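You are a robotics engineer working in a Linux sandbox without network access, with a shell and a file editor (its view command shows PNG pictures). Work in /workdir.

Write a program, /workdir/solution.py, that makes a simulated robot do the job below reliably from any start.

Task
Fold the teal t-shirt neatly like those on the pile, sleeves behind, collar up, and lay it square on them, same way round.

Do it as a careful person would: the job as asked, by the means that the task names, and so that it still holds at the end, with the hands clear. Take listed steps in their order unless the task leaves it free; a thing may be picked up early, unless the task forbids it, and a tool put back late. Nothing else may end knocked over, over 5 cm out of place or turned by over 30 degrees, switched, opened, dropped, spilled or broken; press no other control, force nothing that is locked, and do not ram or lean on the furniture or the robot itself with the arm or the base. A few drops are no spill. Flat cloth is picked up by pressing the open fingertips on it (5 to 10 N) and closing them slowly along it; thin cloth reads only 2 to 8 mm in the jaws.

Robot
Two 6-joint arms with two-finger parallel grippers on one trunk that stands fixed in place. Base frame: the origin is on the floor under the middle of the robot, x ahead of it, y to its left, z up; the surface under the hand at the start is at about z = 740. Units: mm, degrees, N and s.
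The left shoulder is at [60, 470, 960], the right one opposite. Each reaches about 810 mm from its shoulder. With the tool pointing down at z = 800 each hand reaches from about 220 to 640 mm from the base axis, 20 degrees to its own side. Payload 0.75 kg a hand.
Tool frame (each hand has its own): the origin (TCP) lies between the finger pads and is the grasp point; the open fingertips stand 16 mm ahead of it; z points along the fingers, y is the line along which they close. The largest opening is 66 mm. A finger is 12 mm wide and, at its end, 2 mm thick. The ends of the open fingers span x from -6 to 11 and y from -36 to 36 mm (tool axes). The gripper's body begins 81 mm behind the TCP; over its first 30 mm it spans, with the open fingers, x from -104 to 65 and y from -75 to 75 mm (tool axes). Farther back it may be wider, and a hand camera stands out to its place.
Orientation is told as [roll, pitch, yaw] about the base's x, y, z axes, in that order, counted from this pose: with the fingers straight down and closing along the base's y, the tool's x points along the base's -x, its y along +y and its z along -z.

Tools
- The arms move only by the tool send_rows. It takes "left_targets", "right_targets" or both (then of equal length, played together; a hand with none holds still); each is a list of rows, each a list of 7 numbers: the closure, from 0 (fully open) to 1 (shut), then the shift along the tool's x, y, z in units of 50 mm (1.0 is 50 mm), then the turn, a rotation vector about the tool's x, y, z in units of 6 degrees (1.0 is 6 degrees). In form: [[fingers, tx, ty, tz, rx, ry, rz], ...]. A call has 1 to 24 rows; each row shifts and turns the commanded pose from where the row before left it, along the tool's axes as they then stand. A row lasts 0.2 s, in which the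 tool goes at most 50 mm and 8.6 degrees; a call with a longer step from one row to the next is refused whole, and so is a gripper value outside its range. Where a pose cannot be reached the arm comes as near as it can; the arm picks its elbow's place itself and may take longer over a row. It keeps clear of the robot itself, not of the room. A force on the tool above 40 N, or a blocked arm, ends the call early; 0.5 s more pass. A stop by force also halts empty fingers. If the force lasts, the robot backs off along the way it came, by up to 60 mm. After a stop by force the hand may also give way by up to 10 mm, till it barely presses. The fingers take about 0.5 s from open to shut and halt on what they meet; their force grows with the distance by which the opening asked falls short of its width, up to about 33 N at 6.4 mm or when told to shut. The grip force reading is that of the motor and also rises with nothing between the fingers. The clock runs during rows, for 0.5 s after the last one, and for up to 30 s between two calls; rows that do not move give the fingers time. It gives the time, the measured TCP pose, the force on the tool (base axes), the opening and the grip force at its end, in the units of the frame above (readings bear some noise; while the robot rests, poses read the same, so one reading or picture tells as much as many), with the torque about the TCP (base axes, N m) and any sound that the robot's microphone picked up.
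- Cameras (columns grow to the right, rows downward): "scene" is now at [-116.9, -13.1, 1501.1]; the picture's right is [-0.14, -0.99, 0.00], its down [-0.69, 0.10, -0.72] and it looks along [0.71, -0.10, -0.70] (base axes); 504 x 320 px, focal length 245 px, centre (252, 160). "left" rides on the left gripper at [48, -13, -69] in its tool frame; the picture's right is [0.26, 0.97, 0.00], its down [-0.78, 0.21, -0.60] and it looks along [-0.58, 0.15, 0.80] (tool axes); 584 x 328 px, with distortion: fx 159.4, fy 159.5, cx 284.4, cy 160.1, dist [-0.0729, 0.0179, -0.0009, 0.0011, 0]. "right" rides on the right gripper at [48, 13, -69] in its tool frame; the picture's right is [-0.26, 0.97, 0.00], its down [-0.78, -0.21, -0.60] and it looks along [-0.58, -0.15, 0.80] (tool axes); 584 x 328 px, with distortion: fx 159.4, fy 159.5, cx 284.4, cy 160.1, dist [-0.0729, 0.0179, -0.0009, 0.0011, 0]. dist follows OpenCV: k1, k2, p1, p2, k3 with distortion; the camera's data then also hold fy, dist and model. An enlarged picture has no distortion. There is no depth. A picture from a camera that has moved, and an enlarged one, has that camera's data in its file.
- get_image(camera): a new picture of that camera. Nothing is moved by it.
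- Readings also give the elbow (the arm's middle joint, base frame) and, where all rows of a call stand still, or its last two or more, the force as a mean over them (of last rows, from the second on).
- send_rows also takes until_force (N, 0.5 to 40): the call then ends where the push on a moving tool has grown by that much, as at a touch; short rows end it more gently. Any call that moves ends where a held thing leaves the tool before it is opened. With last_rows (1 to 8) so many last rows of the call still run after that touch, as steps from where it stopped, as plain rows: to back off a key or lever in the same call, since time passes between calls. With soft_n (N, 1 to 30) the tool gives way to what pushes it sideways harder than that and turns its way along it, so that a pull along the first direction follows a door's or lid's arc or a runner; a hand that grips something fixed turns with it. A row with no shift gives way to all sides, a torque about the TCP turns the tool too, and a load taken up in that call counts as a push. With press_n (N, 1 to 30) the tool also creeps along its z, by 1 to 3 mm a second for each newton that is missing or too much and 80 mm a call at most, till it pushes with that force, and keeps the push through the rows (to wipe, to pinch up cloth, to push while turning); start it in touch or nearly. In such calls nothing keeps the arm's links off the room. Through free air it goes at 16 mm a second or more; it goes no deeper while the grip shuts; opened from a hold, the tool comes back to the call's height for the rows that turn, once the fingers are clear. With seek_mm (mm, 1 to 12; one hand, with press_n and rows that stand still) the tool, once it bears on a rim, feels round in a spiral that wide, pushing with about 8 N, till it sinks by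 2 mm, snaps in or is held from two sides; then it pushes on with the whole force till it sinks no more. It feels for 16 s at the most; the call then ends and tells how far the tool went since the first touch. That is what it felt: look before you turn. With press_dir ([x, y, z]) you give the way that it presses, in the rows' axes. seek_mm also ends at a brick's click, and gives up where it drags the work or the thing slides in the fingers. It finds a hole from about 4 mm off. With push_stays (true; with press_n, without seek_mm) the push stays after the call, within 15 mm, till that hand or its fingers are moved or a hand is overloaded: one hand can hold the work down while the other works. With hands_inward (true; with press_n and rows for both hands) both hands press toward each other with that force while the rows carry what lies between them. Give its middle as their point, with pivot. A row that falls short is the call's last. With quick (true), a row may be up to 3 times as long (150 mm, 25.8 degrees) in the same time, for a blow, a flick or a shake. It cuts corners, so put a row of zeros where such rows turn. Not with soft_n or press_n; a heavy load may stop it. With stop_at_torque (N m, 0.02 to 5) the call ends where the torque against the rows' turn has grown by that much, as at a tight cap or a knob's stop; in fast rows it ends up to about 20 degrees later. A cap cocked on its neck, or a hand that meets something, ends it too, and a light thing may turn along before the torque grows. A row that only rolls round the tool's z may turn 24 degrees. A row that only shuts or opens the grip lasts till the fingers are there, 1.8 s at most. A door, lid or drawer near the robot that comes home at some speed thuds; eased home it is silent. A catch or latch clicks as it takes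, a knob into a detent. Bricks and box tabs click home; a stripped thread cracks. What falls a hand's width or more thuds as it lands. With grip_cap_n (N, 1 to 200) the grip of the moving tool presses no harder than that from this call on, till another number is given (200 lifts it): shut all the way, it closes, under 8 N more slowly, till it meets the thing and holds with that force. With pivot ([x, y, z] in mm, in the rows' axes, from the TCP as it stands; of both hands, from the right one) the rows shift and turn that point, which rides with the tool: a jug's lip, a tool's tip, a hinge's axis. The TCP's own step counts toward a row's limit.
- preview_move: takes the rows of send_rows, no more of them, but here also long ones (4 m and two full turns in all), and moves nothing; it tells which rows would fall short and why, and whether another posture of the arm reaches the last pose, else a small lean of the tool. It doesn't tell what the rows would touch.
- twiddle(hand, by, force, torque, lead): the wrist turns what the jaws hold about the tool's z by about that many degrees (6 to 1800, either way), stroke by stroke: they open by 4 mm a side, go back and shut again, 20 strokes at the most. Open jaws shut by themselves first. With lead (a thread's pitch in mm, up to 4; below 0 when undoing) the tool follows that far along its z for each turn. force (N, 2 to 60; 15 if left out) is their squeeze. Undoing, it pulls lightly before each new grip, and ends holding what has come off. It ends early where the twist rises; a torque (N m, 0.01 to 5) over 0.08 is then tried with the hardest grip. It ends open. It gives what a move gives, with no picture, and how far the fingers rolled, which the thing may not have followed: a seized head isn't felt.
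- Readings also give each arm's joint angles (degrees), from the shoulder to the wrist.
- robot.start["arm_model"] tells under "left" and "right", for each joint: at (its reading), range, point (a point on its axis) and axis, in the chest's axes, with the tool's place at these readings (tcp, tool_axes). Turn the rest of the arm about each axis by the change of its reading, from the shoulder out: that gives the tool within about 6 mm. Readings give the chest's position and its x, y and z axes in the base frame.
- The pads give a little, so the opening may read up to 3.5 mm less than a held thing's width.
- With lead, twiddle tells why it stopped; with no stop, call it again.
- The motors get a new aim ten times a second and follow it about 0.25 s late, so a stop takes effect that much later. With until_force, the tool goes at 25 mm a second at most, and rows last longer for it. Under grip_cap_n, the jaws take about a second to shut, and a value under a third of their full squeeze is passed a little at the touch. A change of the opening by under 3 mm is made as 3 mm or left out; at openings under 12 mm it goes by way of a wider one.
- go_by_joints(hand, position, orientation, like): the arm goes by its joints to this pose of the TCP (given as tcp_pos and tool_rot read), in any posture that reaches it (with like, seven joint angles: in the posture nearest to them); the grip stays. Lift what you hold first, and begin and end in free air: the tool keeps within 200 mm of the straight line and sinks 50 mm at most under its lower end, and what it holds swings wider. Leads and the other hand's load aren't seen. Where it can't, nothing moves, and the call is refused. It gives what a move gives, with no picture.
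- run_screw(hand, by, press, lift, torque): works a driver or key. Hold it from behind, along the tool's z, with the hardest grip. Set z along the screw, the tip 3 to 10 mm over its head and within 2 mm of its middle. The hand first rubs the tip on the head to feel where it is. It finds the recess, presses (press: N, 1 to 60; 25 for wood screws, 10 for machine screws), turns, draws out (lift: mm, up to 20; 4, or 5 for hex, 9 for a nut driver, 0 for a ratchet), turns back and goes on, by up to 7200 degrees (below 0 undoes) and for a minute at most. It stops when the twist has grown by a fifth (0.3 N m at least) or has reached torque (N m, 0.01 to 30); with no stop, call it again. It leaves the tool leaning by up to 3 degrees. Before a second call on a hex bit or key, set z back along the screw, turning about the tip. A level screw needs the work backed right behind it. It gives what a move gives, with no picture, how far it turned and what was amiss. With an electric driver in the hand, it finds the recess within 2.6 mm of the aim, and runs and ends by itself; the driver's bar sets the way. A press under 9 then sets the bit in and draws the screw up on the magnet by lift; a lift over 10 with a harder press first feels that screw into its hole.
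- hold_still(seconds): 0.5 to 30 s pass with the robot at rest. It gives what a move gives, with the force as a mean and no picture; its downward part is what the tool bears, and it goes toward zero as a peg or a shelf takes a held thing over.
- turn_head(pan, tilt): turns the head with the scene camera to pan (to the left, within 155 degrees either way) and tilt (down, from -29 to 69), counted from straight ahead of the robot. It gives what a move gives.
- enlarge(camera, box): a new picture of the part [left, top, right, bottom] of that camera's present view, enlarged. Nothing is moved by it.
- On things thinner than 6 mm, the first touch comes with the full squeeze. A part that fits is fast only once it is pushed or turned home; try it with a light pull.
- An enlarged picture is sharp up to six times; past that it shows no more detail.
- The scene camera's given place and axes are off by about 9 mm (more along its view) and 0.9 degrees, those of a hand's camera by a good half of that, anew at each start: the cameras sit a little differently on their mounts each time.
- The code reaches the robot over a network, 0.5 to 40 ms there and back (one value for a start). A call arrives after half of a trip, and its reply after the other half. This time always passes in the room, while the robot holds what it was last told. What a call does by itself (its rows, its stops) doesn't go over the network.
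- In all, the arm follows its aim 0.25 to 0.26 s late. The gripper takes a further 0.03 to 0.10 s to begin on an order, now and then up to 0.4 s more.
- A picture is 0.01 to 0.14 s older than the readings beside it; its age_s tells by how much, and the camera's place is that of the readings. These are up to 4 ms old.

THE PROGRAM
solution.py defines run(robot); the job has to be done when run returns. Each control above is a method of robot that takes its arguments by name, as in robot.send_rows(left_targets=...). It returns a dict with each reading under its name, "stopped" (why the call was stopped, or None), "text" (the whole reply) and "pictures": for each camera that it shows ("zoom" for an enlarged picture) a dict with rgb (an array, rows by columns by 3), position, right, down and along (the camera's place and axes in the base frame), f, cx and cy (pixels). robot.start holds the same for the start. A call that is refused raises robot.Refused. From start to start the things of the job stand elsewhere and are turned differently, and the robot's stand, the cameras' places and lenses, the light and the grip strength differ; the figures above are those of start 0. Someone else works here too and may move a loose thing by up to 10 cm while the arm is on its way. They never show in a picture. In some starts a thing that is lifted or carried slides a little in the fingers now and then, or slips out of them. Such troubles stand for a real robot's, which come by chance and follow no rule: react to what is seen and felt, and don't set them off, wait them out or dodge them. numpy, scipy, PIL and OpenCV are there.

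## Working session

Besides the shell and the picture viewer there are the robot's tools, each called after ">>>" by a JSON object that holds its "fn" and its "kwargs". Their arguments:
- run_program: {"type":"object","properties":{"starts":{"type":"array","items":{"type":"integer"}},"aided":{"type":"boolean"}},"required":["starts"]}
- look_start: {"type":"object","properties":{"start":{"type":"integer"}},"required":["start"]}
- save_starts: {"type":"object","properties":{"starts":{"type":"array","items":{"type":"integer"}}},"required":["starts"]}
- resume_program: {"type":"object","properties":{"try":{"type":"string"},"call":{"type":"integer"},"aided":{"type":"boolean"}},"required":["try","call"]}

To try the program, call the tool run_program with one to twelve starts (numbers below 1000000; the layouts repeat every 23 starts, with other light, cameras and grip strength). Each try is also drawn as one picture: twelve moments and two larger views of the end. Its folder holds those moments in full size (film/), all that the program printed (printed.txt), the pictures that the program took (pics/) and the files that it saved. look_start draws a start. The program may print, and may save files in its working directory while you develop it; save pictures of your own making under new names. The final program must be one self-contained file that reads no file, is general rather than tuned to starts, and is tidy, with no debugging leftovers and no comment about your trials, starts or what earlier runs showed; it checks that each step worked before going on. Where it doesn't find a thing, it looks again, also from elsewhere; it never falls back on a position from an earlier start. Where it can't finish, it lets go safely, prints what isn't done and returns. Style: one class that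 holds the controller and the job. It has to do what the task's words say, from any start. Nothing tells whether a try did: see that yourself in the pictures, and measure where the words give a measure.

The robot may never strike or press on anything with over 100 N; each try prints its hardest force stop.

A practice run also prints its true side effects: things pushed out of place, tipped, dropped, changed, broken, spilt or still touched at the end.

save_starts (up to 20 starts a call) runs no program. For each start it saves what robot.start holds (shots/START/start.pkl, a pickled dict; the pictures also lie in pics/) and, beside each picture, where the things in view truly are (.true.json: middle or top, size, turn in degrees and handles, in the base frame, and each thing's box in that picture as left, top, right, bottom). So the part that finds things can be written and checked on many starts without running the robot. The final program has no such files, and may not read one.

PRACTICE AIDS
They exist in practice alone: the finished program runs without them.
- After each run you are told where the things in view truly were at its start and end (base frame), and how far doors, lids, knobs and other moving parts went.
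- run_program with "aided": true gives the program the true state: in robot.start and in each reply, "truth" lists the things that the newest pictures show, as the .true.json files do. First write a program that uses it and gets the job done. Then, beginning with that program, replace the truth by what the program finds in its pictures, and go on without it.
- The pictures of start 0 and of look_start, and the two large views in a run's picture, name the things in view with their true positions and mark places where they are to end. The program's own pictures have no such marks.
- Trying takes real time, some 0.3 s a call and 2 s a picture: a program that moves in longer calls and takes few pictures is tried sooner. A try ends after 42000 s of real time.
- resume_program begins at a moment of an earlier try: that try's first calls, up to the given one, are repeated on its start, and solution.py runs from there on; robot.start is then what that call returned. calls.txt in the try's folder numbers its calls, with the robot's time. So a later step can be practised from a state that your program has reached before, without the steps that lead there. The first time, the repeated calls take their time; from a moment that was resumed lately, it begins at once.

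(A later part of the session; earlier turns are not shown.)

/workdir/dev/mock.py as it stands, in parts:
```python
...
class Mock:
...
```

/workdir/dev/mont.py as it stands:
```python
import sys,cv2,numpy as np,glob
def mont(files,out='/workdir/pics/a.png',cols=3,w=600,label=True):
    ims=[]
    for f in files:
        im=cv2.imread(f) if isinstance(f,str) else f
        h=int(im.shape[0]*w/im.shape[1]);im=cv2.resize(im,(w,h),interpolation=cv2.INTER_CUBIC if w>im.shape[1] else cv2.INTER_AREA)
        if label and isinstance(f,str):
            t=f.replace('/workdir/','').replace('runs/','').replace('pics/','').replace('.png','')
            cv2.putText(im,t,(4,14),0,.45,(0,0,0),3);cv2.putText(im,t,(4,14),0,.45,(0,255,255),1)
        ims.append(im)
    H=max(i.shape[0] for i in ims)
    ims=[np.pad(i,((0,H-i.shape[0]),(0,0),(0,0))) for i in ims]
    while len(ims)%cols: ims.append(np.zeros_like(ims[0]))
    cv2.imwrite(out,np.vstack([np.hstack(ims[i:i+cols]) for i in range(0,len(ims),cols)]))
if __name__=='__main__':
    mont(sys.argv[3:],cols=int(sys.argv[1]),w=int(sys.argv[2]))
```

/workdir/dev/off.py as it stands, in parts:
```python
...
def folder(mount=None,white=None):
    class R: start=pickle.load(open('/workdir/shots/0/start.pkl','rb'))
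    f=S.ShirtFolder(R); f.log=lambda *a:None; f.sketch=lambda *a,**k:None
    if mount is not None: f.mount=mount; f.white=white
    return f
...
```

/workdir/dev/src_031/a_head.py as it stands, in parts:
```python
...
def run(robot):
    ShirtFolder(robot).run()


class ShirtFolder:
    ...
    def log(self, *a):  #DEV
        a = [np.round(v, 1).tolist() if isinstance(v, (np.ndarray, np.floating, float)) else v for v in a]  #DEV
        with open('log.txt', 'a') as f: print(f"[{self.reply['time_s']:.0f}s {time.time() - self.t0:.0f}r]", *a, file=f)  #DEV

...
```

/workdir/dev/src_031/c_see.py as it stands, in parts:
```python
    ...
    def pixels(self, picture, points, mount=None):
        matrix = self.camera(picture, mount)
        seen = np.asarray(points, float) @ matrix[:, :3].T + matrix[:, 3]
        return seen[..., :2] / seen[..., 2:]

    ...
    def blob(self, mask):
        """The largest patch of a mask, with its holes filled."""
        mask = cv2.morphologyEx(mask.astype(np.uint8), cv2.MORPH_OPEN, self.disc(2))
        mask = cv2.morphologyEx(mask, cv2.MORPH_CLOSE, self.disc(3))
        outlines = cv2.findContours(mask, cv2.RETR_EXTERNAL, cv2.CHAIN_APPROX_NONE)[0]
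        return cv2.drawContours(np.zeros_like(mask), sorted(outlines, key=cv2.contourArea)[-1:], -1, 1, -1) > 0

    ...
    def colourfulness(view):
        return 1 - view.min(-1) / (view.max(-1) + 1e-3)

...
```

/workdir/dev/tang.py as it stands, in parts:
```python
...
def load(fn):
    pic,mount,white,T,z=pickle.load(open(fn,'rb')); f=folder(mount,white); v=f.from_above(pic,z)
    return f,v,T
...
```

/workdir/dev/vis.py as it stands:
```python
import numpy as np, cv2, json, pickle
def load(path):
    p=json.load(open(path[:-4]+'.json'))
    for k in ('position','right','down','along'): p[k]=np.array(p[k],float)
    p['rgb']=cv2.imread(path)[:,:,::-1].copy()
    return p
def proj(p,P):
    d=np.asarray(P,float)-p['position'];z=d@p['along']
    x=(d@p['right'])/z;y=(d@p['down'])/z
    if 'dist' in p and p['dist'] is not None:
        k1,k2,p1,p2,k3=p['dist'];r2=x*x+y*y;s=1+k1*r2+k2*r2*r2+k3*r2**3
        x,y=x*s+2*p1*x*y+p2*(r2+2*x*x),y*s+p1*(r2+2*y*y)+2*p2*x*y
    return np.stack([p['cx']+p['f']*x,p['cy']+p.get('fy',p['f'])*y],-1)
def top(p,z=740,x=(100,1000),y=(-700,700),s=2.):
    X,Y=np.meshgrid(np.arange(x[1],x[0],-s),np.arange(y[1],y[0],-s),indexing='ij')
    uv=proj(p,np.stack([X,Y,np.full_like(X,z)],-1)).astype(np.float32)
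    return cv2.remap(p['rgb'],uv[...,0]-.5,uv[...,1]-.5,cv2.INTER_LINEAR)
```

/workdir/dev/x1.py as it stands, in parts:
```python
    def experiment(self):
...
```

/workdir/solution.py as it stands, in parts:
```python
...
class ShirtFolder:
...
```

```bash
cd /workdir && cat dev/off.py dev/mock2.py dev/bias.py; ls runs | tail -30
```

```text
"""offline access to the solution's class"""
import sys,pickle,glob,os,re,types,numpy as np,cv2
sys.path.insert(0,'/workdir/dev')
from mont import mont
def load_mod():
    src=''.join(open(f).read() for f in sorted(glob.glob('/workdir/dev/src/[a-r]_*.py')))
    m=types.ModuleType('sol'); exec(compile(src,'sol','exec'),m.__dict__); return m
S=load_mod()
def folder(mount=None,white=None):
    class R: start=pickle.load(open('/workdir/shots/0/start.pkl','rb'))
    f=S.ShirtFolder(R); f.log=lambda *a:None; f.sketch=lambda *a,**k:None
    if mount is not None: f.mount=mount; f.white=white
    return f
def draw(view,x,y,points=(),lines=(),mask=None,text='',gain=300):
    im=np.clip(view*gain,0,255).astype(np.uint8)[:,:,::-1].copy()
    px=lambda p: tuple(int(v) for v in (np.asarray(p)[:2]-S.MAP_ORIGIN)[::-1])
    if mask is not None: cv2.drawContours(im,cv2.findContours(mask.astype(np.uint8),cv2.RETR_EXTERNAL,cv2.CHAIN_APPROX_NONE)[0],-1,(255,0,255),1)
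    for l in lines: cv2.polylines(im,[np.array([px(p) for p in l])],True,(0,255,255),2)
    for p in points: cv2.circle(im,px(p),5,p[2] if len(p)>2 and isinstance(p[2],tuple) else (0,0,255),-1) if not isinstance(p,tuple) or len(p)<3 else cv2.circle(im,px(p[:2]),5,p[2],-1)
    o=S.MAP_ORIGIN.astype(int); im=cv2.copyMakeBorder(im,200,200,200,200,0)
    im=im[int(x[0])-o[0]+200:int(x[1])-o[0]+200,int(y[0])-o[1]+200:int(y[1])-o[1]+200][::-1,::-1].copy()
    for i,t in enumerate(text.split('\n')): cv2.putText(im,t,(4,int(im.shape[1]/18*(i+1))),0,im.shape[1]/600,(0,0,160),2)
    return im
import sys;sys.path.insert(0,'/workdir/dev')
from mock import *
class Refused(Exception): pass
Mock.Refused=Refused
def go(pile,pics,method,variant=0):
    os.chdir('/tmp'); m=Mock(); f=S.ShirtFolder(m); f.sketch=lambda *a,**k:None
    f.say=lambda t:print('  ',t,*[(np.round(f.aim[h][0]).tolist(),round(np.degrees(np.arccos(min(1,-f.aim[h][1][2,2]))))) for h in S.HANDS],round(f.gap(f.aim))) if t=='carried' and '-v' in sys.argv else None
    f.log=lambda *a:print(f'[{m.t:.0f}]',*[np.round(v).tolist() if isinstance(v,(np.ndarray,float)) else v for v in a][:9]) if a[0] not in ('look','fit') else None
    m.pic=pics[0][0]; f.calibrate=lambda:None; f.pile=pile; f.find_pile=lambda:None; f.overview=m.pic
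    look=f.look; it=iter(pics)
    def nxt(*a,**k):
        m.pic,f.mount,f.white=next(it,pics[-1])[:3]; f.overview=m.pic
        return look(*a,**k)
    f.look=nxt; f.variant=variant; f.park(); print(getattr(f,method)()); print('time',m.t,'calls',m.calls)
if __name__=='__main__':
    L=lambda p:pickle.load(open('/workdir/runs/'+p,'rb'))
    seq=lambda s,*n:[L(f'026_start{s}/look{k:02d}.pkl') for k in n]
    import time;t=time.time()
    go((np.array([342.,-359.]),0.),seq(10,2)+seq(16,10)+seq(16,10)+seq(0,2,3,4,5,5,5)+[L(sorted(glob.glob('/workdir/runs/026_start0/look*'))[-2][14:])],'run'); print(time.time()-t)
import sys;sys.path.insert(0,'/workdir/dev')
from sdat import *
def tr(l): return ast.literal_eval('{'+l.split('{',1)[1]) if '{' in l else None
rows=[]
for run in sys.argv[1:]:
  for e in events(run):
    L=open(e.d+'/log.txt').read().split('\n'); a=L.index(e.L[0])
    looks=[j for j in range(a+1) if '] look' in L[j]]
    t=[j for j in range(a) if '] taut' in L[j]][-1]; b=[j for j in looks if j<t][-1]
    F=tr(L[b]); H=tr(L[a])
    if not(F and H): continue
    oc=np.array(F['own_corners'])[:,:2]; nk=np.array(F['neck'])[:2]; hm=(oc[0]+oc[1])/2; u=(nk-hm)/np.linalg.norm(nk-hm)
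    p=np.array(ast.literal_eval(re.search(r'fit (\[.*?\])',L[b+2])[1])); A=np.array([np.cos(np.radians(p[2])),np.sin(np.radians(p[2]))])
    cam=[(p[:2]+131*A-nk)@A,(p[:2]+p[3]*A-hm)@A]
    pin=[np.array(ast.literal_eval(m)) for m in re.findall(r'\[[-\d., ]+\]',[l for l in L[b:t] if '] pinch ' in l][0].split('pinch')[1])]
    P=state([l for l in L[b:t] if '] pressed' in l][0]); E=state([l for l in L[b:t] if '] eased' in l][0])
    fit=[l for l in e.L if '] fit' in l][0]; q=np.array(ast.literal_eval(re.search(r'fit (\[.*?\])',fit)[1])); A2=np.array([np.cos(np.radians(q[2])),np.sin(np.radians(q[2]))])
    o2=np.array(H['own_corners'])[:,:2]; over=(o2[0]-np.array(H['neck'])[:2])@A2; overR=(o2[1]-np.array(H['neck'])[:2])@A2
    mount=[l for l in L if '] mount' in l][0].split('mount')[1].split('res')[0]
    rows.append((int(e.tag[:-1]),f"{run} {e.tag.ljust(3)} cam neck {cam[0]:4.0f} hem {cam[1]:4.0f} fitend {p[3]:.0f} | read-aim {[int((E[k][0][:2]-pin[k][:2])@A) for k in (0,1)]} z {[int(P[k][0][2]) for k in (0,1)]} | read from neck {[int((E[k][0][:2]-nk)@u) for k in (0,1)]} | hem over neck {over:4.0f} {overR:4.0f} end {q[3]:.0f} {mount}"))
for r in sorted(rows): print(r[1])
027_start5
027_start6
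027_start8
027_start9
028_start0
029_start1
030_start0
030_start1
030_start10
030_start13
030_start15
030_start16
030_start3
030_start4
030_start5
030_start6
030_start8
030_start9
031_start0
031_start1
031_start10
031_start13
031_start15
031_start16
031_start3
031_start4
031_start5
031_start6
031_start8
031_start9
```

```bash
cd /workdir && cat dev/src/[a-r]_*.py dev/x1.py | sed 's/ShirtFolder(robot).run()/ShirtFolder(robot).experiment()/' > solution.py && python3 -c "
import solution; print(hasattr(solution.ShirtFolder,'experiment'))" && cat dev/mock.py && cat > /tmp/mx.py <<'E'
import sys;sys.path.insert(0,'/workdir/dev');sys.path.insert(0,'/workdir')
from mock import *
import solution
class Refused(Exception): pass
Mock.Refused=Refused
os.chdir('/tmp'); m=Mock(); f=solution.ShirtFolder(m)
pic=pickle.load(open('/workdir/runs/026_start0/look02.pkl','rb'))
m.pic=pic[0]
f.log=lambda *a:print(f'[{m.t:.0f}]',*a) if a[0] not in('near','pressed') else None
def fp(): f.pile=(np.array([500.,-300.]),0.)
f.find_pile=fp
f.survey_table=lambda: np.ones(solution.MAP_SHAPE,bool)
f.experiment(); print(m.t,m.calls)
E
python3 /tmp/mx.py | cut -c1-200 | tail -30
```

```text
True
import sys;sys.path.insert(0,'/workdir/dev')
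from off import *
from vis import load
from scipy.spatial.transform import Rotation as Ro
class Mock:
    def __init__(s):
        s.start=pickle.load(open('/workdir/shots/0/start.pkl','rb')); s.r=dict(s.start); s.t=0; s.calls=0
        s.p={h:(np.array(s.r[h+'_tcp_pos']),Ro.from_euler('xyz',s.r[h+'_tool_rot'],degrees=True).as_matrix()@S.DOWN) for h in S.HANDS}
    def out(s):
        s.r=dict(s.r); s.r['stopped']=None; s.r['time_s']=s.t; s.calls+=1
        for h,(p,R) in s.p.items():
            s.r[h+'_tcp_pos']=p.tolist(); s.r[h+'_tool_rot']=Ro.from_matrix(R@S.DOWN).as_euler('xyz',degrees=True).tolist()
        return s.r
    def send_rows(s,left_targets=None,right_targets=None,**k):
        for h,rows in zip(S.HANDS,(left_targets,right_targets)):
            if not rows: continue
            assert len(rows)<=24; worst=-99; m=3 if k.get('quick') else 1
            for r in rows:
                r=np.array(r); assert np.linalg.norm(r[1:4])<=1.0001*m and np.linalg.norm(r[4:])*6<=8.6*m and 0<=r[0]<=1,r
                p,R=s.p[h]; p=p+R@r[1:4]*50; R=R@Ro.from_rotvec(np.radians(r[4:]*6)).as_matrix(); s.p[h]=p,R
                worst=max(worst,S.ShirtFolder.strain(h,p+16*R[:,2],R[:,2]))
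            if worst>3: print('   overreach',h,round(worst),p.round())
            s.r[h+'_grip_width']=max(3.,66*(1-r[0]))
        s.t+=len(left_targets or right_targets)*.2+.5
        return s.out()
    def go_by_joints(s,hand,position,orientation): s.p[hand]=np.array(position),S.DOWN; s.t+=1; return s.out()
    def hold_still(s,seconds): return s.out()
    def turn_head(s,**k): return s.out()
    def get_image(s,camera): return {'pictures':{'scene':s.pic}}
    def enlarge(s,camera,box): return {'pictures':{'zoom':s.pic}}
def play(pics,pile=(np.array([420.,-300.]),10.)):
    os.chdir('/tmp'); m=Mock(); f=S.ShirtFolder(m); f.sketch=lambda *a,**k:None
    f.say=lambda t:None
    f.log=lambda *a:print(f'[{m.t:.0f}]',*[np.round(v).tolist() if isinstance(v,(np.ndarray,float)) else v for v in a][:7])
    m.pic=pics[0][0]; f.calibrate=lambda:None; f.find_pile=lambda around=None:pile
    look=f.look; it=iter(pics)
    def nxt(*a,**k):
        m.pic,f.mount,f.white=next(it,pics[-1])[:3]; f.overview=m.pic
        return look(*a,**k)
    f.look=nxt; f.run(); print('time',m.t,'calls',m.calls)
if __name__=='__main__':
    pics=[pickle.load(open('/workdir/runs/018_start0/heap.pkl','rb'))]
    for s,n in ((0,16),(0,33),(5,34),(0,51),(0,66),(0,66)):
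        p=load(f'/workdir/runs/010_start{s}/pics/{n:03d}_zoom.png'); pics.append((p,np.zeros(6),np.median(p['rgb'][20:60].reshape(-1,3),0)))
    play(pics)
[72] mount [0. 0. 0. 0. 0. 0.] res []
[77] T start None None
[84] pushing | l [300, 640, 1034] err [0, 0, 0] F [1, 0, 0] w 3.0 g 0 | r [561, -300, 747] err [0, 0, 0] F [-1, 0, -1] w 66.0 g 0
[86] pushing | l [300, 640, 1034] err [0, 0, 0] F [1, 0, 0] w 3.0 g 0 | r [501, -300, 747] err [0, 0, 0] F [-1, 0, -1] w 66.0 g 0
[87] pushing | l [300, 640, 1034] err [0, 0, 0] F [1, 0, 0] w 3.0 g 0 | r [501, -300, 747] err [0, 0, 0] F [-1, 0, -1] w 66.0 g 0
[87] T slid None None
[92] T collar None None
[98] dragged | l [300, 640, 1034] err [0, 0, 0] F [1, 0, 0] w 3.0 g 0 | r [560, -300, 786] err [0, 0, 2] F [-1, 0, -1] w 66.0 g 0
[104] T top None None
103.9 67
```

>>> {"fn": "run_program", "kwargs": {"starts": [0,1,3,4,5,6,8,9,10,13,15,16], "aided": true}}

```text
start 0: the program ran to its end; ended at 139 s after 136 calls; force stops 0; side effects: crew pile was pushed out of place; picture: runs/032_start0/film.png
truly, at the start (base frame, mm): teal crew t-shirt middle [446.0, 159.0, 768.0], its own corners (two of the hem, then the upper outer ends) [[381.0, 168.0, 742.0], [421.0, 85.0, 742.0], [455.0, 63.0, 741.0], [391.0, 234.0, 741.0]], the middle of its top edge [547.0, 152.0, 742.0], 21% lying open; folded red crew t-shirt middle [342.0, -359.0, 771.0], turned -90.0 degrees; folded blue crew t-shirt middle [353.0, -367.0, 750.0], turned -92.0 degrees
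truly, at the end (base frame, mm): teal crew t-shirt middle [446.0, 159.0, 768.0], its own corners (two of the hem, then the upper outer ends) [[381.0, 168.0, 742.0], [421.0, 85.0, 742.0], [455.0, 63.0, 741.0], [391.0, 234.0, 741.0]], the middle of its top edge [547.0, 152.0, 742.0], 21% lying open; folded red crew t-shirt middle [340.0, -294.0, 771.0], turned -83.0 degrees

start 1: the program ran to its end; ended at 136 s after 131 calls; force stops 0; side effects: crew pile was pushed out of place; picture: runs/032_start1/film.png
truly, at the start (base frame, mm): teal crew t-shirt middle [426.0, 18.0, 768.0], its own corners (two of the hem, then the upper outer ends) [[361.0, 27.0, 742.0], [400.0, -55.0, 742.0], [434.0, -78.0, 741.0], [371.0, 94.0, 741.0]], the middle of its top edge [527.0, 10.0, 742.0], 20% lying open; folded red crew t-shirt middle [323.0, -269.0, 771.0], turned -105.0 degrees; folded blue crew t-shirt middle [330.0, -280.0, 750.0], turned -108.0 degrees
truly, at the end (base frame, mm): teal crew t-shirt middle [426.0, 18.0, 768.0], its own corners (two of the hem, then the upper outer ends) [[361.0, 27.0, 742.0], [400.0, -55.0, 742.0], [434.0, -78.0, 741.0], [371.0, 94.0, 741.0]], the middle of its top edge [527.0, 10.0, 742.0], 20% lying open

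start 3: the program ran to its end; ended at 119 s after 116 calls; force stops 0; side effects: none; picture: runs/032_start3/film.png
truly, at the start (base frame, mm): teal crew t-shirt middle [345.0, 20.0, 768.0], its own corners (two of the hem, then the upper outer ends) [[280.0, 32.0, 742.0], [317.0, -52.0, 742.0], [350.0, -76.0, 741.0], [293.0, 98.0, 741.0]], the middle of its top edge [446.0, 10.0, 742.0], 21% lying open; folded red crew t-shirt middle [407.0, -271.0, 771.0], turned -69.0 degrees; folded blue crew t-shirt middle [420.0, -273.0, 750.0], turned -72.0 degrees
truly, at the end (base frame, mm): teal crew t-shirt middle [345.0, 20.0, 768.0], its own corners (two of the hem, then the upper outer ends) [[280.0, 32.0, 742.0], [317.0, -52.0, 742.0], [350.0, -76.0, 741.0], [293.0, 98.0, 741.0]], the middle of its top edge [446.0, 10.0, 742.0], 21% lying open

start 4: the program ran to its end; ended at 120 s after 116 calls; force stops 0; side effects: crew pile was pushed out of place; picture: runs/032_start4/film.png
truly, at the start (base frame, mm): teal crew t-shirt middle [335.0, 49.0, 768.0], its own corners (two of the hem, then the upper outer ends) [[272.0, 66.0, 742.0], [301.0, -21.0, 742.0], [332.0, -48.0, 741.0], [290.0, 131.0, 741.0]], the middle of its top edge [435.0, 30.0, 742.0], 21% lying open; folded red crew t-shirt middle [453.0, -315.0, 771.0], turned -110.0 degrees; folded blue crew t-shirt middle [458.0, -323.0, 750.0], turned -113.0 degrees
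truly, at the end (base frame, mm): teal crew t-shirt middle [335.0, 49.0, 768.0], its own corners (two of the hem, then the upper outer ends) [[272.0, 66.0, 742.0], [301.0, -21.0, 742.0], [332.0, -48.0, 741.0], [290.0, 131.0, 741.0]], the middle of its top edge [435.0, 30.0, 742.0], 21% lying open

start 5: the program ran to its end; ended at 144 s after 138 calls; force stops 0; side effects: crew pile was pushed out of place; picture: runs/032_start5/film.png
truly, at the start (base frame, mm): teal crew t-shirt middle [416.0, 44.0, 768.0], its own corners (two of the hem, then the upper outer ends) [[351.0, 49.0, 742.0], [397.0, -31.0, 742.0], [432.0, -51.0, 741.0], [357.0, 116.0, 741.0]], the middle of its top edge [518.0, 44.0, 742.0], 21% lying open; folded red crew t-shirt middle [360.0, -413.0, 771.0], turned -90.0 degrees
truly, at the end (base frame, mm): teal crew t-shirt middle [416.0, 44.0, 768.0], its own corners (two of the hem, then the upper outer ends) [[351.0, 49.0, 742.0], [397.0, -31.0, 742.0], [432.0, -51.0, 741.0], [357.0, 116.0, 741.0]], the middle of its top edge [518.0, 44.0, 742.0], 21% lying open; folded red crew t-shirt middle [353.0, -337.0, 771.0], turned -101.0 degrees; folded blue crew t-shirt middle [361.0, -350.0, 750.0], turned -103.0 degrees

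start 6: the program ran to its end; ended at 118 s after 118 calls; force stops 0; side effects: crew pile was pushed out of place; picture: runs/032_start6/film.png
truly, at the start (base frame, mm): teal crew t-shirt middle [325.0, 105.0, 768.0], its own corners (two of the hem, then the upper outer ends) [[267.0, 136.0, 742.0], [277.0, 45.0, 742.0], [301.0, 11.0, 741.0], [299.0, 195.0, 741.0]], the middle of its top edge [419.0, 64.0, 742.0], 20% lying open; folded red crew t-shirt middle [446.0, -388.0, 771.0], turned -72.0 degrees; folded blue crew t-shirt middle [459.0, -388.0, 750.0], turned -74.0 degrees
truly, at the end (base frame, mm): teal crew t-shirt middle [325.0, 105.0, 768.0], its own corners (two of the hem, then the upper outer ends) [[267.0, 136.0, 742.0], [277.0, 45.0, 742.0], [301.0, 11.0, 741.0], [299.0, 195.0, 741.0]], the middle of its top edge [419.0, 64.0, 742.0], 20% lying open; folded red crew t-shirt middle [372.0, -410.0, 771.0], turned -69.0 degrees; folded blue crew t-shirt middle [383.0, -412.0, 750.0], turned -71.0 degrees

start 8: the program ran to its end; ended at 122 s after 119 calls; force stops 0; side effects: crew pile was pushed out of place; picture: runs/032_start8/film.png
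truly, at the start (base frame, mm): teal crew t-shirt middle [411.0, 115.0, 768.0], its own corners (two of the hem, then the upper outer ends) [[346.0, 117.0, 742.0], [395.0, 39.0, 742.0], [431.0, 20.0, 741.0], [349.0, 184.0, 741.0]], the middle of its top edge [513.0, 119.0, 742.0], 20% lying open; folded red crew t-shirt middle [430.0, -385.0, 771.0], turned -101.0 degrees; folded blue crew t-shirt middle [438.0, -399.0, 750.0], turned -104.0 degrees
truly, at the end (base frame, mm): teal crew t-shirt middle [411.0, 115.0, 768.0], its own corners (two of the hem, then the upper outer ends) [[346.0, 117.0, 742.0], [395.0, 39.0, 742.0], [431.0, 20.0, 741.0], [349.0, 184.0, 741.0]], the middle of its top edge [513.0, 119.0, 742.0], 20% lying open; folded red crew t-shirt middle [375.0, -377.0, 771.0], turned -98.0 degrees; folded blue crew t-shirt middle [383.0, -392.0, 750.0], turned -101.0 degrees

start 9: the program ran to its end; ended at 142 s after 138 calls; force stops 0; side effects: crew pile was pushed out of place; picture: runs/032_start9/film.png
truly, at the start (base frame, mm): teal crew t-shirt middle [484.0, 153.0, 768.0], its own corners (two of the hem, then the upper outer ends) [[420.0, 167.0, 742.0], [452.0, 82.0, 742.0], [485.0, 56.0, 741.0], [436.0, 233.0, 741.0]], the middle of its top edge [585.0, 137.0, 742.0], 20% lying open; folded red crew t-shirt middle [391.0, -245.0, 771.0], turned -83.0 degrees; folded blue crew t-shirt middle [404.0, -248.0, 750.0], turned -86.0 degrees
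truly, at the end (base frame, mm): teal crew t-shirt middle [484.0, 153.0, 768.0], its own corners (two of the hem, then the upper outer ends) [[420.0, 167.0, 742.0], [452.0, 82.0, 742.0], [485.0, 56.0, 741.0], [436.0, 233.0, 741.0]], the middle of its top edge [585.0, 137.0, 742.0], 20% lying open

start 10: the program ran to its end; ended at 127 s after 121 calls; force stops 0; side effects: crew pile was pushed out of place; picture: runs/032_start10/film.png
truly, at the start (base frame, mm): teal crew t-shirt middle [557.0, 186.0, 768.0], its own corners (two of the hem, then the upper outer ends) [[498.0, 214.0, 742.0], [511.0, 123.0, 742.0], [537.0, 91.0, 741.0], [527.0, 274.0, 741.0]], the middle of its top edge [652.0, 149.0, 742.0], 21% lying open; folded red crew t-shirt middle [542.0, -304.0, 771.0], turned -103.0 degrees; folded blue crew t-shirt middle [550.0, -317.0, 750.0], turned -105.0 degrees
truly, at the end (base frame, mm): teal crew t-shirt middle [557.0, 186.0, 768.0], its own corners (two of the hem, then the upper outer ends) [[498.0, 214.0, 742.0], [511.0, 123.0, 742.0], [537.0, 91.0, 741.0], [527.0, 274.0, 741.0]], the middle of its top edge [652.0, 149.0, 742.0], 21% lying open; yellow wide-footed mug middle [3.0, 737.0, 772.0], turned 30.0 degrees

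start 13: the program ran to its end; ended at 119 s after 117 calls; force stops 0; side effects: crew pile was pushed out of place; picture: runs/032_start13/film.png
truly, at the start (base frame, mm): teal crew t-shirt middle [439.0, 66.0, 768.0], its own corners (two of the hem, then the upper outer ends) [[384.0, 102.0, 742.0], [385.0, 10.0, 742.0], [406.0, -25.0, 741.0], [422.0, 158.0, 741.0]], the middle of its top edge [528.0, 16.0, 742.0], 20% lying open; folded red crew t-shirt middle [450.0, -357.0, 771.0], turned -115.0 degrees
truly, at the end (base frame, mm): teal crew t-shirt middle [439.0, 66.0, 768.0], its own corners (two of the hem, then the upper outer ends) [[384.0, 102.0, 742.0], [385.0, 10.0, 742.0], [406.0, -25.0, 741.0], [422.0, 158.0, 741.0]], the middle of its top edge [528.0, 16.0, 742.0], 20% lying open; folded red crew t-shirt middle [378.0, -321.0, 771.0], turned -112.0 degrees; folded blue crew t-shirt middle [382.0, -327.0, 750.0], turned -114.0 degrees

start 15: the program ran to its end; ended at 118 s after 114 calls; force stops 0; side effects: none; picture: runs/032_start15/film.png
truly, at the start (base frame, mm): teal crew t-shirt middle [349.0, 147.0, 768.0], its own corners (two of the hem, then the upper outer ends) [[284.0, 142.0, 742.0], [340.0, 70.0, 742.0], [378.0, 54.0, 741.0], [280.0, 209.0, 741.0]], the middle of its top edge [450.0, 161.0, 742.0], 21% lying open; folded red crew t-shirt middle [420.0, -285.0, 771.0], turned -60.0 degrees; folded blue crew t-shirt middle [432.0, -290.0, 750.0], turned -63.0 degrees
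truly, at the end (base frame, mm): teal crew t-shirt middle [349.0, 147.0, 768.0], its own corners (two of the hem, then the upper outer ends) [[284.0, 142.0, 742.0], [340.0, 70.0, 742.0], [378.0, 54.0, 741.0], [280.0, 209.0, 741.0]], the middle of its top edge [450.0, 161.0, 742.0], 21% lying open; folded red crew t-shirt middle [378.0, -309.0, 771.0], turned -59.0 degrees; folded blue crew t-shirt middle [389.0, -314.0, 750.0], turned -61.0 degrees

start 16: the program ran to its end; ended at 136 s after 132 calls; force stops 0; side effects: crew pile was pushed out of place; picture: runs/032_start16/film.png
truly, at the start (base frame, mm): teal crew t-shirt middle [408.0, 39.0, 768.0], its own corners (two of the hem, then the upper outer ends) [[343.0, 39.0, 742.0], [395.0, -37.0, 742.0], [431.0, -55.0, 741.0], [343.0, 106.0, 741.0]], the middle of its top edge [510.0, 47.0, 742.0], 20% lying open; folded red crew t-shirt middle [383.0, -327.0, 771.0], turned -63.0 degrees; folded blue crew t-shirt middle [396.0, -332.0, 750.0], turned -65.0 degrees
truly, at the end (base frame, mm): teal crew t-shirt middle [408.0, 39.0, 768.0], its own corners (two of the hem, then the upper outer ends) [[343.0, 39.0, 742.0], [395.0, -37.0, 742.0], [431.0, -55.0, 741.0], [343.0, 106.0, 741.0]], the middle of its top edge [510.0, 47.0, 742.0], 20% lying open
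```

```bash
cd /workdir && cat > dev/t32.py <<'E'
import sys,re,ast,glob,numpy as np
run=sys.argv[1]
for d in sorted(glob.glob(f'/workdir/runs/{run}_start*'),key=lambda s:int(s.split('start')[1])):
    L=open(d+'/log.txt').read().split('\n'); print(d.split('/')[-1])
    for l in L:
        if '] T ' in l:
            tag=l.split('] T ')[1].split()[0]
            ds=[ast.literal_eval(m) for m in re.findall(r"\{[^}]*\}",l)]
            if len(ds)==2:
                r,b=ds; a=np.radians(r['yaw']+90); F=np.array([[np.cos(a),np.sin(a)],[-np.sin(a),np.cos(a)]])
                print('   ',tag.ljust(7),np.round(r['centre'][:2]),r['yaw'],'blue rel',np.round(F@(np.array(b['centre'][:2])-r['centre'][:2])),round(b['yaw']-r['yaw']), r.get('top_z'))
            else: print('   ',tag,[(np.round(x['centre'][:2]),x['yaw']) for x in ds])
        if 'STOP' in l: print('      ',l[:200])
E
python3 dev/t32.py 032
```

```text
032_start0
    start   [ 342. -359.] -90.0 blue rel [11. -8.] -2 None
    slid    [ 342. -291.] -85.0 blue rel [14. -4.] -3 None
    side [(array([ 342., -291.]), -85.0)]
    slid    [ 290. -302.] -84.0 blue rel [5. 0.] 0 None
    collar  [ 290. -302.] -84.0 blue rel [4. 1.] 0 None
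    top [(array([ 340., -294.]), -83.0)]
032_start1
    start []
    slid    [ 343. -204.] -97.0 blue rel [ 11. -13.] -3 None
    side []
    slid    [ 287. -197.] -92.0 blue rel [10. -9.] -3 None
    collar []
    top []
032_start3
    start []
    slid    [ 325. -301.] -69.0 blue rel [10. -6.] -3 None
    collar  [ 325. -301.] -69.0 blue rel [10. -6.] -3 None
    top []
032_start4
    start []
    slid    [ 330. -272.] -107.0 blue rel [ 7. -7.] -3 None
    collar []
    top []
032_start5
    start   [ 360. -413.] -90.0 blue rel [11. -9.] -3 None
    slid    [ 369. -338.] -93.0 blue rel [ 11. -10.] -3 None
    side    [ 369. -338.] -93.0 blue rel [ 11. -10.] -3 None
    slid    [ 303. -330.] -101.0 blue rel [ 10. -11.] -3 None
    collar  [ 303. -330.] -101.0 blue rel [ 10. -11.] -3 None
    top     [ 353. -337.] -101.0 blue rel [ 10. -11.] -2 None
032_start6
    start   [ 446. -388.] -72.0 blue rel [12. -4.] -2 None
    slid    [ 324. -429.] -70.0 blue rel [10. -6.] -2 None
    collar  [ 324. -429.] -70.0 blue rel [10. -6.] -2 None
    top     [ 372. -410.] -69.0 blue rel [10. -6.] -2 None
032_start8
    start   [ 430. -385.] -101.0 blue rel [ 11. -12.] -3 None
    slid    [ 325. -373.] -99.0 blue rel [  9. -14.] -2 None
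    collar  [ 325. -373.] -99.0 blue rel [  9. -14.] -2 None
    top     [ 375. -377.] -98.0 blue rel [ 10. -14.] -3 None
032_start9
    start []
    slid    [ 388. -173.] -84.0 blue rel [13. -3.] -2 None
    side []
    slid    [ 320. -169.] -92.0 blue rel [10. -9.] -3 None
    collar []
    top []
032_start10
    start []
    slid    [ 417. -252.] -107.0 blue rel [29. -6.] -8 None
    collar []
    top []
032_start13
    start   [ 450. -357.] -115.0 blue rel [ 7. -3.] -2 None
    slid    [ 330. -306.] -111.0 blue rel [ 6. -5.] -3 None
    collar  [ 330. -306.] -111.0 blue rel [ 6. -4.] -3 None
    top     [ 378. -321.] -112.0 blue rel [ 6. -4.] -2 None
032_start15
    start []
    slid    [ 335. -337.] -58.0 blue rel [  7. -10.] -3 None
    collar  [ 335. -337.] -58.0 blue rel [  7. -10.] -3 None
    top     [ 378. -309.] -59.0 blue rel [  7. -10.] -2 None
032_start16
    start   [ 383. -327.] -63.0 blue rel [  9. -10.] -2 None
    slid    [ 348. -266.] -51.0 blue rel [ 7. -8.] -2 None
    side []
    slid    [ 308. -301.] -41.0 blue rel [ 6. -5.] -2 None
    collar [(array([ 308., -301.]), -41.0)]
    top []
```

```bash
cd /workdir && grep -A14 '] T start' runs/032_start10/log.txt | cut -c1-260 | sed 's/| l [^|]*|/|/'; grep '] pile' runs/032_start10/log.txt | cut -c1-330; echo; grep -A9 '] T start' runs/032_start6/log.txt | cut -c1-260| sed 's/| l [^|]*|/|/'; echo;  grep -A9 '] T start' runs/032_start16/log.txt | cut -c1-260| sed 's/| l [^|]*|/|/'; for s in 1 3 4 9 10; do echo $s; grep '] pile' runs/032_start$s/log.txt | cut -c1-260; done
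```

```text
[98s 104r] T start None None
[102s 108r] near | r [686, -343, 749] err [-4, -7, -2] F [-14, -3, 13] w 65.9 g 0
[103s 109r] pressed | r [687, -342, 750] err [-4, -8, 2] F [4, -1, 7] w 65.8 g 0
[106s 114r] pushing | r [588, -323, 747] err [-7, -12, -2] F [0, -1, 0] w 65.9 g 0
[107s 117r] pushing | r [538, -305, 755] err [0, -10, 7] F [6, 2, 4] w 65.8 g 0
[108s 119r] pushing | r [528, -305, 754] err [-5, -9, 0] F [-4, -1, 2] w 65.9 g 0
[108s 121r] T slid {'centre': [417.0, -252.0, 771.0], 'yaw': -107.0} {'centre': [443.0, -266.0, 750.0], 'yaw': -115.0}
[113s 128r] pile [414.1, -250.1] -16.7 [221.1, 179.7] None None
[113s 129r] T collar None None
[117s 133r] near | r [415, -250, 787] err [0, -3, -2] F [0, -1, 1] w 65.9 g 0
[120s 137r] pressed | r [415, -249, 774] err [0, -3, 2] F [-1, -2, 10] w 65.9 g 0
[121s 141r] dragged | r [461, -257, 774] err [-11, 6, 2] F [-7, 1, 8] w 65.7 g 0
[126s 149r] pile [458.6, -261.5] -14.3 [222.6, 178.1] None None
[126s 150r] T top None None
[98s 101r] pile [531.3, -305.9] -12.1 [223.0, 177.3] None None
[113s 128r] pile [414.1, -250.1] -16.7 [221.1, 179.7] None None
[126s 149r] pile [458.6, -261.5] -14.3 [222.6, 178.1] None None

[92s 103r] T start {'centre': [446.0, -388.0, 771.0], 'yaw': -72.0} {'centre': [459.0, -388.0, 750.0], 'yaw': -74.0}
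[96s 107r] near | r [591, -339, 741] err [-8, -4, -8] F [-7, -2, 3] w 65.9 g 0
[97s 108r] pressed | r [591, -339, 741] err [-7, -3, 2] F [-9, -3, 6] w 65.9 g 0
[100s 112r] pushing | r [507, -365, 743] err [-3, 3, 2] F [5, 2, 3] w 65.9 g 0
[101s 116r] pushing | r [445, -390, 743] err [-4, 3, 0] F [3, 2, 0] w 65.9 g 0
[102s 117r] pushing | r [445, -390, 743] err [-4, 3, 0] F [4, 1, -1] w 65.9 g 0
[102s 118r] T slid {'centre': [324.0, -429.0, 771.0], 'yaw': -70.0} {'centre': [335.0, -431.0, 750.0], 'yaw': -72.0}
[106s 124r] pile [323.6, -431.0] 21.9 [222.2, 180.6] {'centre': [324.0, -429.0, 771.0], 'yaw': -70.0} {'centre': [335.0, -431.0, 750.0], 'yaw': -72.0}
[106s 126r] T collar {'centre': [324.0, -429.0, 771.0], 'yaw': -70.0} {'centre': [335.0, -431.0, 750.0], 'yaw': -72.0}
[110s 129r] near | r [324, -429, 789] err [0, -3, 0] F [1, -1, 1] w 65.9 g 0

[94s 98r] T start {'centre': [383.0, -327.0, 771.0], 'yaw': -63.0} {'centre': [396.0, -332.0, 750.0], 'yaw': -65.0}
[98s 102r] near | r [455, -452, 750] err [-5, -1, -3] F [-2, 1, 0] w 65.9 g 0
[100s 104r] pressed | r [456, -452, 744] err [-3, -4, 2] F [-3, -1, 7] w 65.5 g 0
[102s 108r] pushing | r [417, -380, 746] err [-1, -10, 2] F [2, -1, -2] w 65.9 g 0
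[104s 110r] pushing | r [406, -356, 746] err [-1, -9, 0] F [3, 0, -2] w 65.9 g 0
[104s 111r] pushing | r [406, -356, 746] err [-1, -8, 0] F [2, -1, -1] w 65.9 g 0
[104s 113r] T slid {'centre': [348.0, -266.0, 771.0], 'yaw': -51.0} {'centre': [358.0, -268.0, 750.0], 'yaw': -53.0}
[109s 119r] pile [356.1, -267.6] 41.1 [221.8, 180.7] None None
[109s 121r] T side None None
[114s 125r] near | r [477, -163, 742] err [-6, -5, -9] F [-6, -4, 2] w 65.9 g 0
1
[93s 95r] pile [325.4, -273.1] -13.5 [221.1, 180.0] None None
[108s 119r] pile [344.3, -208.7] -4.9 [221.8, 178.8] None None
[122s 138r] pile [344.3, -208.7] -4.9 [188.9, 178.7] None None
[136s 159r] pile [336.1, -202.0] -1.8 [220.8, 179.1] None None
3
[92s 92r] pile [406.9, -268.6] 20.8 [221.8, 177.6] None None
[106s 115r] pile [324.5, -296.1] 21.1 [221.6, 177.4] {'centre': [325.0, -301.0, 771.0], 'yaw': -69.0} {'centre': [337.0, -303.0, 750.0], 'yaw': -72.0}
[119s 137r] pile [372.5, -277.6] 21.7 [221.8, 177.5] None None
4
[92s 95r] pile [449.7, -315.9] -19.3 [223.5, 178.2] None None
[106s 120r] pile [328.9, -269.6] -18.4 [219.8, 180.2] None None
[120s 142r] pile [374.9, -284.1] -18.4 [220.1, 179.3] None None
9
[97s 106r] pile [374.2, -239.2] 7.3 [218.0, 174.0] None None
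[114s 131r] pile [373.8, -167.9] 5.9 [218.0, 175.5] None None
[128s 151r] pile [308.6, -163.7] -1.5 [216.4, 175.5] None None
[141s 172r] pile [355.5, -159.0] 0.0 [219.0, 174.0] None None
10
[98s 101r] pile [531.3, -305.9] -12.1 [223.0, 177.3] None None
[113s 128r] pile [414.1, -250.1] -16.7 [221.1, 179.7] None None
[126s 149r] pile [458.6, -261.5] -14.3 [222.6, 178.1] None None
```

```bash
cd /workdir && ls runs/032_start0 runs/032_start0/pics | head -60; for s in 0 1 3 4 5 6 8 9 10 13 15 16; do grep '] mount' runs/032_start$s/log.txt | cut -c1-200;  grep '] mount' runs/031_start$s/log.txt | cut -c1-200; done
```

```text
runs/032_start0:
calls.txt
film
film.png
log.txt
pics
printed.txt
sights.pkl
solution.py

runs/032_start0/pics:
000_left.json
000_left.png
000_right.json
000_right.png
000_scene.json
000_scene.png
006_scene.json
006_scene.png
013_zoom.json
013_zoom.png
014_zoom.json
014_zoom.png
024_zoom.json
024_zoom.png
025_zoom.json
025_zoom.png
036_zoom.json
036_zoom.png
037_zoom.json
037_zoom.png
048_zoom.json
048_zoom.png
049_zoom.json
049_zoom.png
057_zoom.json
057_zoom.png
058_zoom.json
058_zoom.png
068_zoom.json
068_zoom.png
069_zoom.json
069_zoom.png
077_zoom.json
077_zoom.png
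078_zoom.json
078_zoom.png
088_zoom.json
088_zoom.png
089_zoom.json
089_zoom.png
091_scene.json
091_scene.png
093_zoom.json
093_zoom.png
094_zoom.json
094_zoom.png
096_zoom.json
096_zoom.png
097_zoom.json
[92s 98r] mount [0.0, 0.4, 0.1, -2.4, 2.7, -7.9] res [-3.5, 4.8, 0.3, 1.9, 1.2, -1.3, -0.2, -1.9, 5.7, -1.5, -3.1, 0.2]
[13s 17r] mount [0.0, 0.4, 0.1, -3.1, 2.7, -3.9] res [-0.5, 2.3, -1.6, 1.2, -0.7, -0.2, 1.5, -1.0, 6.4, -1.2, -2.5, -0.3]
[88s 88r] mount [0.5, -1.5, 0.2, 1.4, 2.3, 0.6] res [-3.6, 0.8, -3.1, 0.5, 1.1, 0.4, 1.0, -0.7, 2.4, 3.4, 0.7, -5.8]
[13s 17r] mount [0.5, -1.5, 0.2, 1.4, 2.9, 0.1] res [-3.3, 0.9, -2.9, 0.9, 1.1, 0.4, 0.9, -1.0, 2.5, 3.4, 0.6, -6.6]
[86s 86r] mount [0.3, 0.3, -1.0, 0.5, 1.1, 2.4] res [4.7, -0.3, 1.5, -0.4, -2.4, -0.5, -1.4, 1.7, -0.1, -6.6, -0.5, 7.4]
[13s 16r] mount [0.3, 0.3, -1.0, 0.4, 1.3, 2.2] res [5.4, -0.4, 1.8, -0.3, -2.0, -0.6, -1.5, 1.7, -0.6, -6.6, -0.5, 8.0]
[86s 88r] mount [0.6, -0.8, -0.4, 4.8, 2.8, -4.2] res [1.7, 0.4, 3.2, 0.8, -1.9, -0.7, -0.7, 0.3, 0.4, -4.0, -1.0, 3.2]
[14s 17r] mount [0.5, -0.8, -0.4, 4.9, 3.0, -4.0] res [2.1, 0.2, 3.4, 1.1, -2.1, -0.6, -0.9, 0.3, 0.1, -4.0, -0.6, 2.9]
[94s 101r] mount [-0.3, -0.2, -0.5, 2.4, -1.5, 1.6] res [2.0, -0.5, 3.6, 0.3, 0.6, -0.7, -1.2, 0.8, -3.3, -2.3, -0.8, 1.9]
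[13s 16r] mount [-0.3, -0.2, -0.5, 2.2, -1.3, 1.5] res [1.9, -0.6, 4.5, 0.9, 1.0, -0.7, -1.1, 0.6, -3.2, -2.7, -1.5, 1.8]
[87s 95r] mount [0.1, 0.0, -0.8, 0.1, 1.9, 10.4] res [0.3, 1.4, -0.2, 1.2, 2.0, -2.9, -2.5, -0.8, 2.3, -1.3, -2.0, 2.0]
[12s 17r] mount [0.1, 0.1, -1.0, 0.7, 1.5, 14.8] res [2.3, 0.3, 0.1, 0.9, 0.1, -2.1, -1.5, -0.2, 1.3, -1.2, -2.2, 2.6]
[90s 92r] mount [-0.3, 0.4, -0.3, -0.4, 0.2, 2.8] res [2.1, 1.5, 1.8, 0.8, 1.7, -1.8, -1.3, 0.8, -3.4, -4.2, -1.4, 1.1]
[13s 16r] mount [-0.2, 0.4, -0.3, 0.3, 0.1, 2.6] res [2.2, 1.3, 2.5, 0.5, 1.7, -1.8, -1.2, 1.7, -3.7, -4.8, -1.8, 1.0]
[92s 100r] mount [0.9, 0.5, -1.6, -1.2, 3.6, 0.8] res [4.0, -0.0, 7.9, 2.5, -0.9, -1.1, -2.9, -1.0, 0.3, -2.3, -5.3, 3.9]
[13s 16r] mount [0.8, 0.6, -1.6, -0.8, 4.7, -0.0] res [5.2, 0.1, 7.6, 2.1, -1.0, -1.0, -2.7, -0.4, 0.3, -4.2, -5.6, 4.8]
[92s 94r] mount [0.5, -0.3, -1.7, 4.7, 2.8, -3.5] res [2.4, 0.6, 4.0, 2.1, -3.2, -1.7, 0.1, 0.2, 1.5, -9.7, -8.5, 5.1]
[13s 17r] mount [0.4, -0.3, -1.8, 6.5, 2.9, -1.4] res [3.6, 0.7, 2.8, 1.5, -4.8, -2.2, -0.2, 0.6, 2.5, -7.4, -10.4, 5.7]
[87s 95r] mount [0.5, -0.2, -0.3, 1.4, 7.0, -19.1] res [-1.3, 3.0, 1.9, 3.2, 0.7, -3.8, -0.1, -1.8, 1.1, -0.5, -2.1, 0.6]
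[12s 15r] mount [0.6, -0.2, -0.4, 1.5, 4.7, -14.7] res [-0.7, 1.2, 0.9, 1.4, -0.6, -1.9, 0.5, -0.8, 0.3, -0.2, -0.2, 0.8]
[85s 92r] mount [0.3, -0.5, 0.3, 2.2, 0.6, 1.7] res [0.9, -0.1, 0.3, -0.9, -0.3, 0.4, 0.3, 1.2, 0.4, -0.0, -1.1, -0.3]
[13s 16r] mount [0.3, -0.5, 0.3, 2.1, 0.6, 1.6] res [0.7, -0.1, 0.4, -0.7, -0.2, 0.8, 0.1, 1.3, 0.6, -0.1, -1.3, -0.8]
[89s 90r] mount [-0.1, 0.7, 0.4, -2.8, -0.3, 1.5] res [-0.2, 0.4, -1.3, -0.2, -0.8, -0.2, -0.3, -0.8, 3.8, 1.7, -0.6, -0.8]
[13s 16r] mount [-0.1, 0.8, 0.4, -1.9, -0.4, 2.2] res [1.0, -0.1, -0.8, -0.1, -1.8, 0.1, -0.4, -0.4, 2.0, 1.2, -0.4, -0.7]
```

```bash
cd /workdir && cat > dev/cal32.py <<'E'
import sys;sys.path.insert(0,'/workdir/dev')
from off import *
import ast
from scipy.optimize import least_squares
def detect(f,picture,place,axes):
    expected, behind = f.pixels(picture, [place, place - 40 * axes[:, 2]],np.zeros(6))
    scale = np.linalg.norm(expected - behind)
    mm=np.linalg.norm(np.diff(f.pixels(picture,[place,place+40*np.array(picture['right'])],np.zeros(6)),axis=0))
    image = cv2.GaussianBlur(picture['rgb'], (0, 0), 1) / f.white
    dark = (image[..., 1] < .68 * np.percentile(image[..., 1], 75)) & (f.colourfulness(image) < .25)
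    finger = np.argwhere(f.blob(dark))[:, ::-1]
    finger = finger[np.linalg.norm(finger - expected, axis=1) < 1.6 * mm]
    if len(finger)<200: return expected,None,mm/40
    ahead = finger @ (expected - behind) / scale
    return expected,finger[ahead > ahead.max() - 3].mean(0),mm/40
if __name__=='__main__':
    ims=[]
    for s in sys.argv[1].split(','):
        data,white=pickle.load(open(f'/workdir/runs/032_start{s}/sights.pkl','rb')); f=folder(np.zeros(6),white)
        for d in data:
            e,seen,sc=detect(f,d['picture'],d['place'],d['axes'])
            im=d['picture']['rgb'][:,:,::-1].copy(); cv2.circle(im,tuple(int(v) for v in e),5,(0,255,0),-1)
            if seen is not None: cv2.circle(im,tuple(int(v) for v in seen),5,(0,0,255),-1)
            im=cv2.resize(im,(220,200)); cv2.putText(im,f"{d['kind']}{d['hand'][0]} {d['place'][:2].round().astype(int).tolist()} z{d['touch'][0][2]:.0f}",(2,14),0,.45,(0,0,200),1); ims.append(im)
    rows=[np.hstack(ims[i:i+8]) for i in range(0,len(ims),8)]
    cv2.imwrite('/workdir/pics/a.png',np.vstack(rows))
E
python3 dev/cal32.py 0,9,10
```

```text
(no output)
```

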